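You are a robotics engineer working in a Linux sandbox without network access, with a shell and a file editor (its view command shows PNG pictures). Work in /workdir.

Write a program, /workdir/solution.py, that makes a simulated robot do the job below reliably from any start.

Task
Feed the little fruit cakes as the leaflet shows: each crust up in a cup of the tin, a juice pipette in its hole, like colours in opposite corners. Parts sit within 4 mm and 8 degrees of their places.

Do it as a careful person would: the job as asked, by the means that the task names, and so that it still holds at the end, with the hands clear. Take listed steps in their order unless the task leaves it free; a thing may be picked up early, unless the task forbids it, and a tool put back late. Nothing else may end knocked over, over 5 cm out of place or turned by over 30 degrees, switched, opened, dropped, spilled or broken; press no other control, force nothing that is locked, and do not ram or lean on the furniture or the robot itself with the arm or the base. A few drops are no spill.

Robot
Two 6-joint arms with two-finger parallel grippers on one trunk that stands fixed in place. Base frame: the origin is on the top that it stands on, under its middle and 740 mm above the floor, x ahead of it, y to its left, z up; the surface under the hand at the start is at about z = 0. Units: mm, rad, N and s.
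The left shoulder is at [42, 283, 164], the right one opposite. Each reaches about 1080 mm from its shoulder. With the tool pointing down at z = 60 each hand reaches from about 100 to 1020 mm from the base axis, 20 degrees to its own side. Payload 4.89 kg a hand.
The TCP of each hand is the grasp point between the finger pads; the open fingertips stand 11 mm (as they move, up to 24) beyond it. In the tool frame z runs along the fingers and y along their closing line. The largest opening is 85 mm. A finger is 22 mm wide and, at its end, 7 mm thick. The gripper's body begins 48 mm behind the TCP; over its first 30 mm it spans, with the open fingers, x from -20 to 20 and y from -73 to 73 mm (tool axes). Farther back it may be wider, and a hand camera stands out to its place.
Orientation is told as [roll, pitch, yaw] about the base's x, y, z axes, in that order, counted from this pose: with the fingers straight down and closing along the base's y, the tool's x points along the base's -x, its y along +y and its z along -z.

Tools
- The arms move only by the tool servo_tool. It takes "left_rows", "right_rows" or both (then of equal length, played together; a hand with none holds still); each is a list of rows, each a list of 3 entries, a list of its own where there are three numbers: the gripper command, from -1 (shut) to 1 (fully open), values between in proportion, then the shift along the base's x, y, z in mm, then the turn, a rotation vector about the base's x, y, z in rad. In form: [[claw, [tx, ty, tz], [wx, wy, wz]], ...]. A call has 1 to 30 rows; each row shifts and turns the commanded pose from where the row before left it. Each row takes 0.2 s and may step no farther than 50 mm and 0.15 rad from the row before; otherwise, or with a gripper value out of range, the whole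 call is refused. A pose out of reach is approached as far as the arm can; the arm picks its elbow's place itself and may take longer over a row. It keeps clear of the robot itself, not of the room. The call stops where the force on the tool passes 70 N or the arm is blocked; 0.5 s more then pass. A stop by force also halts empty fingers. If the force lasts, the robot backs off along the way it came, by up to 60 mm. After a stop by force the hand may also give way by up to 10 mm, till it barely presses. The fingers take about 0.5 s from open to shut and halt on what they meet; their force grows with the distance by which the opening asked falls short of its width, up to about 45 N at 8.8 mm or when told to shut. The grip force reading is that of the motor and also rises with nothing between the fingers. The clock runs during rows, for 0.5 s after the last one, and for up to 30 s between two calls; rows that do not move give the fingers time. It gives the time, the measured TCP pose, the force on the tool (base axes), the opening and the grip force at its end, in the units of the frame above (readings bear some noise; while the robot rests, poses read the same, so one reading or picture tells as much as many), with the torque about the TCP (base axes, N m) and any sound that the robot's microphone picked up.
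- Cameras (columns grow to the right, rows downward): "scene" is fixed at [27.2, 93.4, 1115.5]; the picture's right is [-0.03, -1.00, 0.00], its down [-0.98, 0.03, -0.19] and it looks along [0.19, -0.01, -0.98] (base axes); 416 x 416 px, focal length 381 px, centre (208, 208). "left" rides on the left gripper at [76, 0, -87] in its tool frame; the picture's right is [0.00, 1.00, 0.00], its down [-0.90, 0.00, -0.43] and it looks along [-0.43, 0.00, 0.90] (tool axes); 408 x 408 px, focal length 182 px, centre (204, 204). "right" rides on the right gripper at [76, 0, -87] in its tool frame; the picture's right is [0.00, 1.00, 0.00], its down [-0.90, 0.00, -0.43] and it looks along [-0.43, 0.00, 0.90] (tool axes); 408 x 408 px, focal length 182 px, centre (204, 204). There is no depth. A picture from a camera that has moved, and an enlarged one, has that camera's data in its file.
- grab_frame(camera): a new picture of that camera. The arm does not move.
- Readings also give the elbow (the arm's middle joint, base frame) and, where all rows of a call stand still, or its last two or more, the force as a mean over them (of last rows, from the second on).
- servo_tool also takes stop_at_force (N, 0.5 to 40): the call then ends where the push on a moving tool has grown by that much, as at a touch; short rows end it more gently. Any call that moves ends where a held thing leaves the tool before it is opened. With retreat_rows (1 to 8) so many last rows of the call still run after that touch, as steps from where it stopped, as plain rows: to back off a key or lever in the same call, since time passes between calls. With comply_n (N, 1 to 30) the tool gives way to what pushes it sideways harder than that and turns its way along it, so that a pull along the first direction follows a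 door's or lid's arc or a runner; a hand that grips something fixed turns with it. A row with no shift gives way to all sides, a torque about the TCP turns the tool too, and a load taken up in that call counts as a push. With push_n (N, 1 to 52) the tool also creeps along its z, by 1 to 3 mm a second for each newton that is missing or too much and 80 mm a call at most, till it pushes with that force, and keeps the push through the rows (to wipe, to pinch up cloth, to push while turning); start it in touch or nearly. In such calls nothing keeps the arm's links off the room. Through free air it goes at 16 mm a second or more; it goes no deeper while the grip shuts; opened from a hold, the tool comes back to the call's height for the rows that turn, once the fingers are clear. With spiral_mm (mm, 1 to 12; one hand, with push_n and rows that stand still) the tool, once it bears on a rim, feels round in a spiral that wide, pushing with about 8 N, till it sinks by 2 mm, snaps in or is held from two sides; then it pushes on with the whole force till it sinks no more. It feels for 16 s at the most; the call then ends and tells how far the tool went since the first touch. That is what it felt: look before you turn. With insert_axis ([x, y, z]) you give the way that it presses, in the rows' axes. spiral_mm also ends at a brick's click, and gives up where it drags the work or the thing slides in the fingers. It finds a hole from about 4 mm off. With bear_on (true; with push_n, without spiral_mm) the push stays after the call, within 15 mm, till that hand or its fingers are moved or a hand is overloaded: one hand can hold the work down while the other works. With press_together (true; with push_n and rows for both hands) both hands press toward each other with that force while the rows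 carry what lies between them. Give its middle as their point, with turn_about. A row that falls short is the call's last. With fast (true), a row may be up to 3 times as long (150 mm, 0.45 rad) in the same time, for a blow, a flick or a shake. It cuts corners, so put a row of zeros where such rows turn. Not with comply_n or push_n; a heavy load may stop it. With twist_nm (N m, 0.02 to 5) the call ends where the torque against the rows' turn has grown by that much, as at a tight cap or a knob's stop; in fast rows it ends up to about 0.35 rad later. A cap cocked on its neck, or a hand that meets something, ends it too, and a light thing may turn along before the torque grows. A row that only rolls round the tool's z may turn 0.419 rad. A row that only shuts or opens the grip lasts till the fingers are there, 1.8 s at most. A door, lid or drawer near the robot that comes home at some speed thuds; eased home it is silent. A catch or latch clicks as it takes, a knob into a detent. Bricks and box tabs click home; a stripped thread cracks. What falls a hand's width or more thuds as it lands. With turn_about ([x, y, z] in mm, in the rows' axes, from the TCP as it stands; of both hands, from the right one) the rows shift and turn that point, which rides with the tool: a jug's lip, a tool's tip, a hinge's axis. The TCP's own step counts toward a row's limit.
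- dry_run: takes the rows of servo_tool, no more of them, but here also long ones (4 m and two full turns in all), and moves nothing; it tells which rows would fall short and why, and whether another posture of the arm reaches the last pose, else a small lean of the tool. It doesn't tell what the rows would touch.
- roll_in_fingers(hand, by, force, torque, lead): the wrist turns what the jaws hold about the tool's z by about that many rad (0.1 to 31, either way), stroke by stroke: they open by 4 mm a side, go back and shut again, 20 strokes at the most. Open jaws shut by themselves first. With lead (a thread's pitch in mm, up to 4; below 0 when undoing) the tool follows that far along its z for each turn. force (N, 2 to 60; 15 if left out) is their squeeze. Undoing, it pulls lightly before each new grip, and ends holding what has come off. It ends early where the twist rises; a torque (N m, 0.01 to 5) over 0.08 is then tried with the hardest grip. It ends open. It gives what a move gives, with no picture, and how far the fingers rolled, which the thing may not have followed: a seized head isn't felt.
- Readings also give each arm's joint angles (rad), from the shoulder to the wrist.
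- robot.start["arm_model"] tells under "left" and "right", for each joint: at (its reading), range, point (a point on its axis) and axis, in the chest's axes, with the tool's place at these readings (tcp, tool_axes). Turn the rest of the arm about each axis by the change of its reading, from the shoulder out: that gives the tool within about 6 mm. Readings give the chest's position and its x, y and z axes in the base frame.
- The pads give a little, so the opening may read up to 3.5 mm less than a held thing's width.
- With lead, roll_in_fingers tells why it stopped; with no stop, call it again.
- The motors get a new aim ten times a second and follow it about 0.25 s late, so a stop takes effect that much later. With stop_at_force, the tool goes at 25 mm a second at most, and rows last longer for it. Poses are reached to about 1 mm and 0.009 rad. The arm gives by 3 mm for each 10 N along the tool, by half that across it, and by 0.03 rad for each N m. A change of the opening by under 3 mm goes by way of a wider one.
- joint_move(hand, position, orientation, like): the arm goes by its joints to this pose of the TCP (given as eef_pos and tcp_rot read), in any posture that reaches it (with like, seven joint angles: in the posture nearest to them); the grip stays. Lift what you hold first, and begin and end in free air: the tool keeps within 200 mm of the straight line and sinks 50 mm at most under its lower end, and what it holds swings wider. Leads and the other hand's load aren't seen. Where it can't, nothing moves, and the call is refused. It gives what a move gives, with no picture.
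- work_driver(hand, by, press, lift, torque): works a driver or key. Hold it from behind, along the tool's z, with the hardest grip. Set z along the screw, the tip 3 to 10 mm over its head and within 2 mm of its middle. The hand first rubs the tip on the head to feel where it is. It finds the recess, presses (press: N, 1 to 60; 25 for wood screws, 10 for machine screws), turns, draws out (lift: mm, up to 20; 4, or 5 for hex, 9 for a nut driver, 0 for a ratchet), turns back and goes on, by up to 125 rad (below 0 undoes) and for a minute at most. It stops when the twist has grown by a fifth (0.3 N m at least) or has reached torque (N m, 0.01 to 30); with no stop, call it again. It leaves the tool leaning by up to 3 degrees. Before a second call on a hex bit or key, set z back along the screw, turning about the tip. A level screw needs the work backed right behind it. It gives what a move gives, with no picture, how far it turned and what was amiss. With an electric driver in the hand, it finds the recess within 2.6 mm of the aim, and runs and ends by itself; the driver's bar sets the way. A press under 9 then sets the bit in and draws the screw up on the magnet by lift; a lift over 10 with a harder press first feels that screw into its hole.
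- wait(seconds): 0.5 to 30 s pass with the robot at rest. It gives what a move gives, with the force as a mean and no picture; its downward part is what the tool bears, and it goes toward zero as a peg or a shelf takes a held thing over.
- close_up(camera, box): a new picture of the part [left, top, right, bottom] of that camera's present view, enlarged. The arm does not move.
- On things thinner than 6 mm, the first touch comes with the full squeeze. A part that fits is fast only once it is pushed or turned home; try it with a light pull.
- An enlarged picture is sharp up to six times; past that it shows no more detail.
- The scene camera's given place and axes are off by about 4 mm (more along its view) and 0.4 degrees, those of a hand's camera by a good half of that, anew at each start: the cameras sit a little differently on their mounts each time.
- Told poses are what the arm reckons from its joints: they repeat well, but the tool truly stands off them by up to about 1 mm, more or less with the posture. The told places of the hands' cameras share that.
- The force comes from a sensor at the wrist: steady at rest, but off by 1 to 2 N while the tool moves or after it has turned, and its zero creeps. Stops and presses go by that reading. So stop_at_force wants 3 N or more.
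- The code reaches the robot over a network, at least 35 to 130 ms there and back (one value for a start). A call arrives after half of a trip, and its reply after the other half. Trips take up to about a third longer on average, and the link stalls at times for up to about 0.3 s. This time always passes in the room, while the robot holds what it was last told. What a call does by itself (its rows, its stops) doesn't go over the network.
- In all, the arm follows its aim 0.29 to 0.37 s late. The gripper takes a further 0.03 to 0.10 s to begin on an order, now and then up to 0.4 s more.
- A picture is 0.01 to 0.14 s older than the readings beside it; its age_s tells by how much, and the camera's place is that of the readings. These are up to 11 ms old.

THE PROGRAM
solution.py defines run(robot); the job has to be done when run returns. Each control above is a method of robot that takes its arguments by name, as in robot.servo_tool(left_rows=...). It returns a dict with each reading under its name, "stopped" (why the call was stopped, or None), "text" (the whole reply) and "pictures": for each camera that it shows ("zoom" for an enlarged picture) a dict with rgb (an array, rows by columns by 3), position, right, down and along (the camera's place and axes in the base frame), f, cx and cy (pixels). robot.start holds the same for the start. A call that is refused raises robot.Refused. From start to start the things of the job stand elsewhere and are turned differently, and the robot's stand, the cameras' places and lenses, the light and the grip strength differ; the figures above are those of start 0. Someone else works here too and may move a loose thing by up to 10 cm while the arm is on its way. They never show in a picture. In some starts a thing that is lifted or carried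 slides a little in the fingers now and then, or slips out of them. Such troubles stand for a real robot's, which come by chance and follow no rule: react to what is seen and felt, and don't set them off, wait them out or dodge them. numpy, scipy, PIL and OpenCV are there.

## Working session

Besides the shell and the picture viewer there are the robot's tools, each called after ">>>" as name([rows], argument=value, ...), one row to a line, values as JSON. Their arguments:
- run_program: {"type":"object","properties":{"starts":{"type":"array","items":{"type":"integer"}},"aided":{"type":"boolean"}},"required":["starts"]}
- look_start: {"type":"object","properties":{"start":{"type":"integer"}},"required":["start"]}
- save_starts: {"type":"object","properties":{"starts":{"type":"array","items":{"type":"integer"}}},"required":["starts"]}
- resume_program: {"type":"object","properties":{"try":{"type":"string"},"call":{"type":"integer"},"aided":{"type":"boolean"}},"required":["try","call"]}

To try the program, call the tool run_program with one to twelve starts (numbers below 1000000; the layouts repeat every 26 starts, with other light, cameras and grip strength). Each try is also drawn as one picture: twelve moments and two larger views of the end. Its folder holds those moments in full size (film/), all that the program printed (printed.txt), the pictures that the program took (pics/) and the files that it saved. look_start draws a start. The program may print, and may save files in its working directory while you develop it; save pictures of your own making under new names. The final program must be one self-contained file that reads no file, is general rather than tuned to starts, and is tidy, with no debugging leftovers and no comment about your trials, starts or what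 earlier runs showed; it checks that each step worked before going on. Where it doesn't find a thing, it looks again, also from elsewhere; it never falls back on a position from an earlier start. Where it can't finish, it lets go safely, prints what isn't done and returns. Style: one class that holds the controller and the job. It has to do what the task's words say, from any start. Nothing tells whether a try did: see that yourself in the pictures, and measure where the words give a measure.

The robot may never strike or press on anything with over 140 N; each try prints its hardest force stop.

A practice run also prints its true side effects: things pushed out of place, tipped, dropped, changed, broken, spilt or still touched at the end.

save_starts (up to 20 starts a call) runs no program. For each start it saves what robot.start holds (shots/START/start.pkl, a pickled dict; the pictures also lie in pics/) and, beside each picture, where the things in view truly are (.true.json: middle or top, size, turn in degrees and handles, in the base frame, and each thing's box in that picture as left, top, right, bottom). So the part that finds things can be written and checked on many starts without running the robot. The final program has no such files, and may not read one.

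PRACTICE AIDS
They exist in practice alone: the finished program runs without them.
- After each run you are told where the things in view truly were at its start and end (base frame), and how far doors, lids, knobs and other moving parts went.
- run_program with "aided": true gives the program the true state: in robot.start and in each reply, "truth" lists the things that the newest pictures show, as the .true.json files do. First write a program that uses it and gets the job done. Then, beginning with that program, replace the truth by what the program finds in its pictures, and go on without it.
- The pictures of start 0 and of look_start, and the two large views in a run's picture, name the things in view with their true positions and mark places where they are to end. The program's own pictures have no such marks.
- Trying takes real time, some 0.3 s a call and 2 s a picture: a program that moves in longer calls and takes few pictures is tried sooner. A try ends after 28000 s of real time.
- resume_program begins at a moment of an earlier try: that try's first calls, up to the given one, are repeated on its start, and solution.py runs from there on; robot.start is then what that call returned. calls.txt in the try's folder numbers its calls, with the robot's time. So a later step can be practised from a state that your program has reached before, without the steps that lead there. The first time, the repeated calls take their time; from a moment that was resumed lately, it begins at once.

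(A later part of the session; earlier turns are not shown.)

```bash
         ("apple", NEAR_LEFT), ("apple", FAR_RIGHT), ("grape", FAR_LEFT), ("grape", NEAR_RIGHT)]
SEAT_DISTANCE, SEAT_ANGLE = 3.5, np.radians(7)
MAX_MOVES, MAX_TROUBLES = 60, 20
E
sed -i 's/        self.calibrated = set()/        self.calibrated = set()\n        self.active = "left"/' 10_geom.py
cat > x_dbg.py <<'E'

def fmt(v):
    if isinstance(v,Record):
        if hasattr(v,'grip'): return '<%s lean%d grip%d %s op%d c%d>'%(v.hand[0],np.degrees(np.arccos(min(1,-v.rotation[2,2]))),round(np.degrees(np.arctan2(v.grip.axis[0],-v.grip.axis[2]))),fmt(v.place),v.opening,v.cost)
        if hasattr(v,'kind'): return '%s(%.1f %.1f %.1f|%.2f %.2f %.2f%s)'%(v.kind,*v.centre,*v.axis,' q%.2f'%v.quality if hasattr(v,'quality') else '')
        if hasattr(v,'half'): return 'box(%.1f %.1f %.1f)'%(*v.centre[:2],np.degrees(np.arctan2(v.axes[1,0],v.axes[0,0])))
        return 'shot'
    if isinstance(v,(list,tuple)): return '['+' '.join(fmt(x) for x in v if fmt(x)!='shot')+']'
    if isinstance(v,float): return '%.2f'%v
    return str(v)[:90]
def run(robot):
    N=[0]; truth=[None]; shots=[]
    class Spy:
        start=robot.start; Refused=robot.Refused
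        def __getattr__(s,n):
            f=getattr(robot,n)
            def g(**k):
                N[0]+=1; r=f(**k)
                if r.get('truth'): truth[0]=r['truth']
                if r.get('stopped'): log('   #%d STOP'%N[0],r['stopped'][:100],*[r[h+'_eef_pos'] for h in HANDS if h+'_rows' in k])
                return r
            return g
    if not robot.start.get('arm_model') or robot.start.get('time',1)>0:
        robot.start.update(robot.wait(seconds=0.5)); robot.start['pictures']={h:robot.grab_frame(camera=h)['pictures'][h] for h in HANDS}
    c=CakeFeeder(Spy()); best=[None]
    def wrap(n,pre=False,extra=None):
        f=getattr(c,n)
        def g(*a,**k):
            if pre: log('#%d t%d'%(N[0],c.state['time']),n,fmt(a))
            best[0]=None; r=f(*a,**k)
            if not pre or extra: log('#%d t%d  '%(N[0],c.state['time']),n,'' if pre else fmt(a),'->',fmt(r),extra(*a) if extra else '')
            return r
        setattr(c,n,g)
    fp=c.fit_part
    def fit_part(*a,**k):
        r=fp(*a,**k)
        if best[0] is None or r.quality>best[0].quality: best[0]=r
        return r
    c.fit_part=fit_part
    sh=c.shoot
    def shoot(*a,**k):
        s=sh(*a,**k); d=dict(vars(s)); d.update(masks={},rgb=cv2.imencode('.png',s.rgb)[1],n=N[0],world=pickle.dumps((c.walls,c.boxes,c.parts,c.held,c.mount,c.white,c.width,{k:v for k,v in c.state.items() if k not in ('pictures','truth')}))); shots.append(d); return s
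    c.shoot=shoot
    def tr(h):
        l=c.held[h]; p,R=c.pose(h); s=fmt(l)+' q%.2f'%best[0].quality
        if truth[0]:
            t=min(truth[0],key=lambda t:np.linalg.norm(p+R@l.centre-t['centre'])); s+=' true %s tilt %d/%d'%((np.array(t['centre'])-p)@R,t['tilt'],np.degrees(np.arccos(min(1,(R@l.axis)[2]))))
        return s
    wrap('survey',True,lambda:'%s %s %s'%(vars(c.walls).values(),' '.join(k+fmt(b) for k,b in c.boxes.items()),' '.join('%s%s%s'%(p.kind[0],c.body(p).round().astype(int),'!'*p.exact) for p in c.parts)))
    for n in ('pick','place','make_room'): wrap(n,True)
    for n in ('recognise','fit_box'): wrap(n)
    wrap('confirm',False,lambda *a:'q%.2f'%best[0].quality); wrap('look_at_load',False,tr); wrap('fit_mount',False,lambda h,*a:c.mount[h]*[1,1,1,1e3,1e3,1e3])
    wrap('check_result',False,lambda:fmt(c.parts))
    import builtins
    globals()['print']=lambda *a:(log('#%d !!'%N[0],*a),builtins.print(str(a[0])[:80]))
    if 'hook' in globals(): hook(c)
    t=time.process_time()
    try: c.run()
    except Exception: log(traceback.format_exc()); builtins.print('CRASH')
    log('cpu',time.process_time()-t)
    pickle.dump(shots,open('shots.pkl','wb'))
E
cat > ../my/build.sh <<'E'
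cd /workdir/src
if [ "$1" = final ]; then cat [0-9]*.py > ../solution.py; else cat [0-8]*.py x_util.py x_dbg.py $1 > ../solution.py; fi
python3 -m py_compile ../solution.py
E
cd ../my; cat > t8.py <<'E'
from u import *
import time,sys
load_src(globals()); exec(open('../src/x_dbg.py').read())
D=pickle.load(open('D.pkl','rb')); W={}
for i,o in D.items():
    c=CakeFeeder(Record(start=start(i%26))); S=o['survey']; t=time.time()
    for s in S+[s for p,Z in o['parts'] for s in Z]: s.masks={}
    c.find_walls(S); c.find_leaflet(S); c.list_parts(S); r=[c.find_box(n,S) for n in BOX_SIZE]; t1=time.time()-t
    c.parts=[c.recognise('cake',Z,p.centre+[4,-3,8]) for p,Z in o['parts'] if p.kind=='cake']+[p for p in c.parts if p.kind!='cake']
    for h in HANDS: c.state[h+'_joint angles']=np.insert(c.posture(h,*PARK[h]),2,0)
    c.calibrated={'left'}; W[i]=(c.walls,c.boxes,c.parts)
    print(i,c.walls.back,c.walls.left,all(r),'%.1fs'%t1,end=': ')
    for p,(k,cup) in zip(c.parts,STEPS):
        seat=c.seat('cake',cup)
        if p.kind!='cake': seat.kind=p.kind; seat.centre=seat.centre+28*UP
        t=time.time(); s=c.plan_pick(p,seat)
        L=lambda v:np.degrees(np.arccos(min(1,-v.rotation[2,2])))
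        print('%s%d'%(p.kind[0],np.degrees(np.arccos(p.axis[2]))),'NONE' if s is None else '%s%d>%d%s'%(s.hand[0].upper(),L(s),L(s.then),'' if s.then.place.seat else '@%d,%d/%.0f(%.0fs)'%(*s.then.place.centre[:2],s.then.place.axis[2],time.time()-t)),end=' | ')
    print()
    for s in S+[s for p,Z in o['parts'] for s in Z]: s.masks={}
pickle.dump(W,open('W.pkl','wb'))
E
python3 t8.py
```

```text
Still running in the background as job /tmp/bash_jobs.1000/29077198b169 (pid 1893).
```

```bash
ls /tmp/bash_jobs.1000/29077198b169; cat /tmp/bash_jobs.1000/29077198b169/std* | tail -50; cat /tmp/bash_jobs.1000/29077198b169/rc; ps aux | grep python | head; cd /workdir; wc -l src/*; free -m
```

```text
pid
stderr
stdout
waiter
agent     2047  0.0  0.0   4320  2676 ?        S    03:56   0:00 grep python
   84 src/00_head.py
  107 src/10_geom.py
  202 src/20_motion.py
  131 src/30_camera.py
   46 src/35_calib.py
  240 src/40_vision.py
  127 src/50_plan.py
  352 src/60_job.py
    4 src/90_run.py
   55 src/x1.py
   40 src/x2.py
   42 src/x3.py
   43 src/x4.py
   61 src/x_dbg.py
    6 src/x_util.py
 1540 total
               total        used        free      shared  buff/cache   available
Mem:            3984         713        3044          13         448        3271
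Swap:              0           0           0cat: /tmp/bash_jobs.1000/29077198b169/rc: No such file or directory
```

```bash
cd /workdir; cat src/00_head.py src/10_geom.py src/20_motion.py
```

```text
"""Feed the little fruit cakes: four cakes crust up in the tin, a juice pipette in each.

Lengths are in mm and angles in rad. A pose is a pair (position, rotation matrix) in the base frame.
"""
import itertools
from types import SimpleNamespace as Record

import cv2
import numpy as np
from scipy import ndimage
from scipy.optimize import least_squares
from scipy.sparse.csgraph import dijkstra
from scipy.spatial.distance import cdist
from scipy.spatial.transform import Rotation

HANDS = ("left", "right")
OTHER = {"left": "right", "right": "left"}
UP = np.array([0.0, 0.0, 1.0])
DOWN = np.diag([-1.0, 1.0, -1.0])

# The left arm with all joints at zero; the right arm is its mirror image.
MIRROR = {"left": np.array([1.0, 1.0, 1.0]), "right": np.array([1.0, -1.0, 1.0])}
JOINT_POINTS = np.array([[60, 420, 164], [60, 282, 164], [60, 413, 589],
                         [60, 413, 981], [60, 286, 981], [160, 186, 981]], float)
JOINT_AXES = np.array([[0, 0, -1], [0, 1, 0], [0, 1, 0], [0, -1, 0], [1, 0, 0], [0, 1, 0]], float)
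JOINT_LOW = np.array([-2.0, -1.5, 0.35, -1.0, 0.45, -2.95])
JOINT_HIGH = np.array([2.0, 1.8, 2.78, 4.6, 2.69, 2.95])
ZERO_TCP = np.array([160.0, 44.0, 981.0])
ZERO_TOOL = np.array([[-1.0, 0, 0], [0, 0, -1], [0, -1, 0]])
UPPER_ARM, FOREARM, WRIST_SIDE, WRIST_LINK, HAND_LENGTH = 425.0, 392.0, 134.0, 100.0, 242.0
# Capsules round the links: joints before the link, both ends, radius.
LINKS = [(1, (60, 420, 100), (60, 420, 195), 62), (2, (60, 360, 164), (60, 250, 164), 63),
         (2, (60, 282, 164), (60, 282, 589), 50), (2, (60, 250, 589), (60, 400, 589), 63),
         (3, (60, 413, 589), (60, 413, 981), 42), (3, (60, 440, 981), (60, 286, 981), 44),
         (4, (32, 286, 981), (160, 286, 981), 44), (5, (160, 314, 981), (160, 170, 981), 43)]
TRUNK = [((-5, 0, 100), (-195, 0, 840), 24), ((-190, -90, 850), (-190, 90, 850), 100), ((0, 0, 10), (0, 0, 45), 50),
         ((-100, 12, 88), (68, 12, 88), 15), ((-100, -12, 88), (68, -12, 88), 15)]
FULL_OPENING = 85.0
JOINT_WEIGHT = np.array([500.0, 550.0, 450.0, 280.0, 240.0, 130.0])
TRAVEL_FLOOR = 95.0
SIZE = {"cake": (27.5, 25.0), "apple": (7.5, 33.0), "grape": (7.5, 33.0)}
CAMERA_PLACE = np.array([76.0, 0.0, -87.0])
CAMERA_AXES = np.array([[0.0, -0.9025, -0.4307], [1.0, 0.0, 0.0], [0.0, -0.4307, 0.9025]])
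# Tool positions with yaw and pitch: for resting, for looking over the table, and for calibrating a camera.
PARK = {"left": ((430, 200, 600), 0.0, 0.0), "right": ((440, -480, 560), 0.0, 0.0)}
SURVEY = [((430, 300, 430), 0.0, 0.0), ((420, 470, 430), -1.57, 0.1), ((340, 30, 430), -1.57, 0.0),
          ((330, -30, 430), 0.0, 0.1), ((250, 60, 430), 1.57, -0.2), ((380, 300, 430), 1.57, 0.0)]
CALIBRATION = [((330, -90, 330), 1.4, 0.0), ((320, -180, 180), 1.4, 0.0), ((320, -180, 180), -0.1, 0.0),
               ((320, -180, 180), -1.6, 0.0), ((380, -230, 310), -0.6, 0.2)]
# Convex pieces of each part: colour, and rings (height along the part's axis from its middle, radius).
BULB = [(-2.0, 2.5), (4.0, 7.3), (25.7, 7.3), (28.5, 6.75), (30.9, 5.15), (32.45, 2.8), (33.0, 0.1)]
STEM = [(-33.0, 1.0), (-30.0, 2.0), (-2.0, 2.0)]
SHAPE = {"cake": [("cake", [(-25.0, 23.0), (-23.5, 24.55), (18.0, 27.6), (22.9, 17.0), (25.2, 5.0)])],
         "apple": [("apple", BULB), ("white", STEM)], "grape": [("grape", BULB), ("white", STEM)]}
COUNT = {"cake": 4, "apple": 2, "grape": 2}
BODY_HEIGHT = {"cake": 0.0, "apple": 17.0, "grape": 17.0}
BOX_SIZE = {"tin": (172.0, 172.0, 27.0), "board": (176.0, 176.0, 18.0), "rack": (176.0, 48.0, 30.0)}
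CUP_OFFSET = 42.0
LEAFLET_WIDTH, LEAFLET_HEIGHT, LEAFLET_SLOPE = 420.0, 297.0, np.radians(63)
FINE_REACH = 1.5
# Soft limits (none, full, full, none) of hue in degrees, saturation and brightness relative to white paper.
COLOURS = {"cake": ((-2, 6, 22, 26), (0.3, 0.55, 2, 3), None),
           "apple": ((20, 24, 42, 48), (0.58, 0.74, 2, 3), (0.3, 0.5, 8, 9)),
           "grape": ((-50, -38, -2, 8), (0.22, 0.42, 2, 3), (0.04, 0.1, 8, 9)),
           "wood": ((20, 26, 42, 50), (0.2, 0.33, 2, 3), (0.3, 0.55, 8, 9)),
           "white": (None, (-2, -1, 0.17, 0.28), (0.58, 0.85, 8, 9)),
           "light": (None, (-2, -1, 0.62, 0.72), (0.5, 0.75, 8, 9)),
           "table": (None, (-2, -1, 0.2, 0.3), (-2, -1, 0.55, 0.8))}
GOOD_FIT = {"cake": 0.55, "apple": 0.33, "grape": 0.3}
CAKE_SEAT, PIPETTE_SEAT = 27.0, 28.0
HOVER = 142.0
MAX_LEAN = np.radians(62)
# Ways to hold a part: height of the contact on its axis; place of the contact across the pad and behind its tip; cost.
BULB_HOLDS = [(17, 0, 12, 0), (19, 0, 5, 80), (19, 6, 5, 120), (19, -6, 5, 120)]
HOLDS = {"cake": [(15, 0, 10, 0), (2, 0, 13, 0), (15, 5, 7, 80), (15, -5, 7, 80), (2, 5, 6, 150), (2, -5, 6, 150),
                  (-10, 0, 10, 150)], "apple": BULB_HOLDS, "grape": BULB_HOLDS}
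SQUEEZE = 7.5
REGRASP_COST = 900.0
FAR_LEFT, FAR_RIGHT, NEAR_LEFT, NEAR_RIGHT = (1, 1), (1, -1), (-1, 1), (-1, -1)
CUP_NAMES = {FAR_LEFT: "far left", FAR_RIGHT: "far right", NEAR_LEFT: "near left", NEAR_RIGHT: "near right"}
STEPS = [("cake", FAR_RIGHT), ("cake", FAR_LEFT), ("cake", NEAR_RIGHT), ("cake", NEAR_LEFT),
         ("apple", NEAR_LEFT), ("apple", FAR_RIGHT), ("grape", FAR_LEFT), ("grape", NEAR_RIGHT)]
SEAT_DISTANCE, SEAT_ANGLE = 3.5, np.radians(7)
MAX_MOVES, MAX_TROUBLES = 60, 20


class CakeFeeder:
    """The controller and the job. A step that fails raises RuntimeError; the job then looks again and goes on."""

    def __init__(self, robot):
        self.robot = robot
        self.state = dict(robot.start)
        self.width = {hand: FULL_OPENING for hand in HANDS}
        self.held = {hand: None for hand in HANDS}
        self.mount = {hand: np.zeros(6) for hand in HANDS}
        self.white = {}
        self.random = np.random.default_rng(0)
        self.calibrated = set()
        self.active = "left"
        # Until the room has been seen, the arms keep near the trunk and above anything that may stand on the table.
        self.walls = Record(back=680.0, left=540.0)
        self.boxes = {"unseen": Record(centre=np.zeros(3), axes=np.eye(3), half=np.array([2e3, 2e3, 300]), margin=0)}
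        self.doubtful = []
        self.parts = []
        self.link_balls = [(count, self.chain(a, b, radius)) for count, a, b, radius in LINKS]
        self.link_index = np.concatenate([[index] * len(balls) for index, (_, balls) in enumerate(self.link_balls)])
        self.trunk_balls = np.vstack([self.chain(*capsule) for capsule in TRUNK])

    # ------------------------------------------------------------------ geometry

    @staticmethod
    def unit(vectors):
        vectors = np.asarray(vectors, float)
        return vectors / np.maximum(np.linalg.norm(vectors, axis=-1, keepdims=True), 1e-9)

    @staticmethod
    def turn(rotation_vectors):
        return Rotation.from_rotvec(rotation_vectors).as_matrix()

    @staticmethod
    def turn_between(start, end):
        return Rotation.from_matrix(end @ start.T).as_rotvec()

    def tool_axes(self, yaw, pitch=0.0, roll=0.0):
        """The tool pointing down, leaned about its closing line and across it, then turned about the vertical."""
        return self.turn([0, 0, yaw]) @ self.turn([roll, 0, 0]) @ self.turn([0, pitch, 0]) @ DOWN

    # ---------------------------------------------------------------- kinematics

    def link_frames(self, joints):
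        """For many postures, the motion of each link of the left arm away from the zero posture."""
        rotation, shift, frames = np.eye(3)[None], np.zeros((1, 3)), []
        for angles, point, axis in zip(np.atleast_2d(joints).T, JOINT_POINTS, JOINT_AXES):
            turned = rotation @ self.turn(angles[:, None] * axis)
            rotation, shift = turned, shift + rotation @ point - turned @ point
            frames.append((rotation, shift))
        return frames

    def forward(self, hand, joints):
        rotation, shift = self.link_frames(joints)[-1]
        mirror = MIRROR[hand]
        return (rotation @ ZERO_TCP + shift) * mirror, rotation @ ZERO_TOOL * np.outer(mirror, mirror)

    def inverse(self, hand, positions, rotations):
        """Elbow-up joint angles for many poses; NaN where a pose is out of reach."""
        mirror = MIRROR[hand]
        rotations = np.reshape(rotations, (-1, 3, 3)) * np.outer(mirror, mirror)
        x, y, z = (np.reshape(positions, (-1, 3)) * mirror - HAND_LENGTH * rotations[:, :, 2] - JOINT_POINTS[0]).T
        reach = np.sqrt(np.maximum(x * x + y * y - WRIST_SIDE ** 2, 0))
        pan = np.arctan2(-WRIST_SIDE, reach) - np.arctan2(y, x)
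        wrist = self.turn(pan[:, None] * UP) @ rotations @ ZERO_TOOL.T
        pitch = np.arctan2(wrist[:, 0, 1], wrist[:, 2, 1])
        ahead, above = reach - WRIST_LINK * np.cos(pitch), z + WRIST_LINK * np.sin(pitch)
        bend = (ahead ** 2 + above ** 2 - UPPER_ARM ** 2 - FOREARM ** 2) / (2 * UPPER_ARM * FOREARM)
        elbow = np.arccos(np.clip(bend, -1, 1))
        lift = np.arctan2(ahead, above) - np.arctan2(FOREARM * np.sin(elbow), UPPER_ARM + FOREARM * np.cos(elbow))
        joints = np.stack([pan, lift, elbow, lift + elbow - pitch, np.arccos(np.clip(wrist[:, 1, 1], -1, 1)),
                           np.arctan2(wrist[:, 1, 0], -wrist[:, 1, 2])], axis=1)
        joints[(reach < 90) | (joints < JOINT_LOW).any(1) | (joints > JOINT_HIGH).any(1)] = np.nan
        return joints

    def pose(self, hand):
        turned = Rotation.from_euler("xyz", self.state[hand + "_tcp_rot"]).as_matrix()
        return np.array(self.state[hand + "_eef_pos"], float), turned @ DOWN

    def joints(self, hand):
        return np.delete(np.array(self.state[hand + "_joint angles"], float), 2)

    # ---------------------------------------------------------------- clearance

    @staticmethod
    def fingertip(width):
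        """How far the fingertips stand beyond the TCP at this opening."""
        return np.sqrt(57.0 ** 2 - (width / 2 - 5.5) ** 2) - 32.7

    def hand_balls(self, width, load=None):
        """Balls (x, y, z, radius) that fill the gripper, its camera and its load, in the tool frame."""
        tip, half = self.fingertip(width), width / 2
        balls = [(0, 0, -100, 40), (82, 0, -99, 21), (58, 0, -112, 10), (-46, 0, -90, 19), (-46, 0, -106, 19)]
        for side, edge in itertools.product((-1, 1), repeat=2):
            balls += [(7.5 * edge, side * (half + 3.5), tip - back, 4) for back in (3.5, 11)]
            balls += [(6 * edge, side * (half + 6), tip - back, 6) for back in (20, 30)]
            balls += [(6 * edge, side * (half + 12), tip - 46, 13), (5 * edge, side * (half + 19), tip - 62, 14),
                      (5 * edge, side * (0.6 * half + 33), -74, 15), (8 * edge, side * 22, -72, 24)]
        if load is not None:
            radius, half_length = SIZE[load.kind]
            reach = max(half_length - radius, 0) * load.axis
            balls += list(self.chain(load.centre - reach, load.centre + reach, 1.25 * radius))
        return np.array(balls, float)


    @staticmethod
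    def chain(start, end, radius):
        """Balls (x, y, z, radius) that fill a capsule."""
        count = int(np.linalg.norm(np.subtract(end, start)) / (0.8 * radius)) + 2
        return np.linspace([*start, radius], [*end, radius], count)

    @staticmethod
    def carried(balls, positions, rotations):
        """The same balls for each of many poses."""
        centres = balls[:, :3] @ rotations.transpose(0, 2, 1) + positions[:, None]
        return np.concatenate([centres, np.broadcast_to(balls[:, 3:], centres.shape[:2] + (1,))], axis=2)

    def arm_balls(self, hand, joints):
        frames = self.link_frames(joints)
        balls = [self.carried(balls, *frames[count - 1][::-1]) for count, balls in self.link_balls]
        return np.concatenate(balls, axis=1) * np.append(MIRROR[hand], 1)

    def foot_balls(self, hand):
        return self.chain((60, 420, 10), (60, 420, 50), 77) * np.append(MIRROR[hand], 1)

    def standing_balls(self, hand, joints=None):
        """One whole arm, as it stands or in the given posture."""
        joints = self.joints(hand) if joints is None else joints
        tool = self.hand_balls(self.state[hand + "_opening"], self.held[hand])
        return np.vstack([self.arm_balls(hand, joints)[0], self.carried(tool, *self.forward(hand, joints))[0],
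                          self.foot_balls(hand)])

    @staticmethod
    def outside(excess):
        """Signed distance to a solid, from how far a point lies beyond each pair of its faces."""
        return np.linalg.norm(np.maximum(excess, 0), axis=-1) + np.minimum(excess.max(axis=-1), 0)

    def box_distance(self, box, points):
        return self.outside(np.abs((points - box.centre) @ box.axes) - box.half)

    def part_distance(self, part, points):
        offset = points - part.centre
        along = offset @ part.axis
        across = np.sqrt(np.maximum((offset ** 2).sum(-1) - along ** 2, 0))
        return self.outside(np.stack([across, np.abs(along)], axis=-1) - SIZE[part.kind])

    @staticmethod
    def gap(moving, fixed):
        """For each posture, the least distance between two sets of balls."""
        if fixed.ndim == 2:
            apart = cdist(moving[..., :3].reshape(-1, 3), fixed[:, :3]).reshape(*moving.shape[:2], -1)
        else:
            apart = np.linalg.norm(moving[:, :, None, :3] - fixed[:, None, :, :3], axis=-1)
        return (apart - moving[:, :, 3:] - fixed[..., None, :, 3]).min(axis=(1, 2))

    def slack(self, hand, joints, width, load=None, ignore=(), floor=0.0, other=None):
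        """For many postures, the room left beyond the safety margins; below zero where one is broken."""
        joints = np.atleast_2d(joints)
        result = np.full(len(joints), -np.inf)
        valid = ~np.isnan(joints[:, 0])
        if not valid.any():
            return result
        positions, rotations = self.forward(hand, joints[valid])
        tool = self.hand_balls(width, load)
        gripper, arm = self.carried(tool, positions, rotations), self.arm_balls(hand, joints[valid])
        link = self.link_index
        outer = np.concatenate([gripper, arm[:, link >= 4]], axis=1)
        margin = np.concatenate([np.where(tool[:, 3] < 7, 1.5, 4.0), np.full((link >= 4).sum(), 10.0)])
        points, padded = outer[..., :3], outer[..., 3] + margin
        distances = [points[..., 2] - floor]
        distances += [self.box_distance(box, points) - box.margin for box in self.boxes.values()]
        distances += [self.part_distance(part, points) for part in self.parts
                      if not any(part is ignored for ignored in ignore)]
        whole = np.concatenate([gripper, arm[:, link >= 1]], axis=1)
        wrist = np.concatenate([gripper, arm[:, link >= 5]], axis=1)
        result[valid] = np.min([
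            (np.min(distances, axis=0) - padded).min(axis=1),
            self.walls.back - 15 - (whole[..., 0] + whole[..., 3]).max(axis=1),
            self.walls.left - 15 - (whole[..., 1] + whole[..., 3]).max(axis=1),
            self.gap(whole, self.trunk_balls) - 8,
            self.gap(whole, self.standing_balls(OTHER[hand], other)) - 25,
            self.gap(wrist, self.foot_balls(hand)) - 8,
            self.gap(wrist, arm[:, link <= 3]) - 15,
            self.gap(gripper, arm[:, link == 4]) - 10,
            np.linalg.norm((positions - HAND_LENGTH * rotations[:, :, 2] - JOINT_POINTS[0] * MIRROR[hand])[:, :2],
                           axis=1) - 175], axis=0)
        return result

    # ------------------------------------------------------------------- moving

    def way_is_free(self, hand, start, end, floor, ends):
        """Whether the straight line in joint space keeps some extra room, less near the ends of the whole path."""
        count = int(np.abs((end - start) * JOINT_WEIGHT).sum() / 25) + 2
        postures = np.linspace(start, end, count)
        needed = np.full(count, 12.0)
        for posture, room in ends:
            needed = np.minimum(needed, room - 2 + 0.05 * np.abs((postures - posture) * JOINT_WEIGHT).sum(axis=1))
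        return bool((self.slack(hand, postures, self.width[hand], self.held[hand], floor=floor) >= needed).all())

    def plan_path(self, hand, goal):
        """Postures that lead to the goal above all things on the table, or None."""
        start, width, load = self.joints(hand), self.width[hand], self.held[hand]
        for floor in (TRAVEL_FLOOR, 70.0, 0.0):
            room = self.slack(hand, [start, goal], width, load, floor=floor)
            if room.min() >= 0:
                break
        if room[1] < -2:
            return None
        ends = list(zip((start, goal), room))
        if self.way_is_free(hand, start, goal, floor, ends):
            return [start, goal]
        positions, rotations = self.forward(hand, [start, goal])
        for spread in (0.25, 0.5, 0.8):
            shifts = [rise * UP for rise in (50, 120, 220, 320)] + [-back * rotations[:, :, 2] for back in (60, 140)]
            shifts += list(self.random.normal(0, 160 * spread, (5, 3)) + 40 * UP)
            drawn = start + self.random.random((150, 1)) * (goal - start) + self.random.normal(0, spread, (150, 6))
            drawn = np.vstack([self.inverse(hand, positions + shift, rotations) for shift in shifts]
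                              + [np.clip(drawn, JOINT_LOW, JOINT_HIGH)])
            nodes = np.vstack([start, goal, drawn[self.slack(hand, drawn, width, load, floor=floor) > 12][:55]])
            lengths, checked = cdist(nodes * JOINT_WEIGHT, nodes * JOINT_WEIGHT) + 60, {}
            for _ in range(120):
                before = dijkstra(lengths, indices=1, return_predecessors=True)[1]
                if before[0] < 0:
                    break
                route = [0]
                while route[-1] != 1:
                    route.append(before[route[-1]])
                for a, b in zip(route, route[1:]):
                    if (a, b) not in checked:
                        checked[a, b] = checked[b, a] = self.way_is_free(hand, nodes[a], nodes[b], floor, ends)
                    if not checked[a, b]:
                        lengths[a, b] = lengths[b, a] = 0
                        break
                else:
                    return list(nodes[route])
        return None

    def servo(self, hand, steps, **options):
        """Plays (shift, turn) steps at the present opening; returns why the robot stopped, or None."""
        claw = float(np.clip(2 * self.width[hand] / FULL_OPENING - 1, -1, 1))
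        rows = [[claw, [float(v) for v in shift], [float(v) for v in turn]] for shift, turn in steps]
        reply = self.robot.servo_tool(**{hand + "_rows": rows}, **options)
        self.state.update(reply)
        for side in HANDS:
            if self.state[side + "_opening"] < self.width[side] + 2:
                self.held[side] = None
        return reply["stopped"]

    def follow(self, hand, poses, rest=1, **options):
        """Moves the tool through close poses; returns why the robot stopped, or None."""
        poses = list(poses) + [poses[-1]] * rest
        for first in range(0, len(poses), 30):
            chain = [self.pose(hand)] + poses[first:first + 30]
            steps = [(b[0] - a[0], self.turn_between(a[1], b[1])) for a, b in zip(chain, chain[1:])]
            if np.linalg.norm(steps[0][0]) > 49.9 or np.linalg.norm(steps[0][1]) > 0.149:
                return "fell short"
            stopped = self.servo(hand, steps, **options)
            if stopped:
                return stopped
        return None

    @staticmethod
    def eased(rows):
        """Shares of a way that would take so many rows at full speed, with a gentle start and end."""
        steps = np.array([0.4] + [1.0] * max(int(np.ceil(rows - 1.2)), 0) + [0.55, 0.25])
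        return np.cumsum(steps) / steps.sum()

    def glide(self, hand, position, rotation, step=25.0, **options):
        """A straight move; returns why the robot stopped, or None."""
        start, start_rotation = self.pose(hand)
        turn = self.turn_between(start_rotation, rotation)
        shares = self.eased(max(np.linalg.norm(position - start) / step, np.linalg.norm(turn) / 0.12))
        return self.follow(hand, [(start + share * (position - start), self.turn(share * turn) @ start_rotation)
                                  for share in shares], **options)

    def is_at(self, hand, position, rotation, tolerance=4.0):
        here, turned = self.pose(hand)
        return (np.linalg.norm(here - position) < tolerance
                and np.linalg.norm(self.turn_between(turned, rotation)) < 0.04)

    def travel(self, hand, goal):
        """Takes the arm to a posture round all known obstacles; tells whether it got there."""
        target = [value[0] for value in self.forward(hand, goal)]
        for _ in range(2):
            if self.is_at(hand, *target, tolerance=1.5):
                return True
            path = self.plan_path(hand, goal)
            if path is None:
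                return False
            poses = []
            for start, end in zip(path, path[1:]):
                positions, rotations = self.forward(hand, np.linspace(start, end, 21))
                turns = Rotation.from_matrix(rotations[1:] @ rotations[:-1].transpose(0, 2, 1)).magnitude()
                rows = max(20 * np.linalg.norm(np.diff(positions, axis=0), axis=1).max() / 42,
                           20 * turns.max() / 0.135, np.abs(end - start).max() / 0.16)
                poses += zip(*self.forward(hand, start + self.eased(rows)[:, None] * (end - start)))
            if self.follow(hand, poses):
                return False
            if self.is_at(hand, *target):
                return True
        return False

    def set_opening(self, hand, width, rows=3):
        self.width[hand] = float(np.clip(width, 0, FULL_OPENING))
        self.servo(hand, [(np.zeros(3), np.zeros(3))] * rows)
        return self.state[hand + "_opening"]
```

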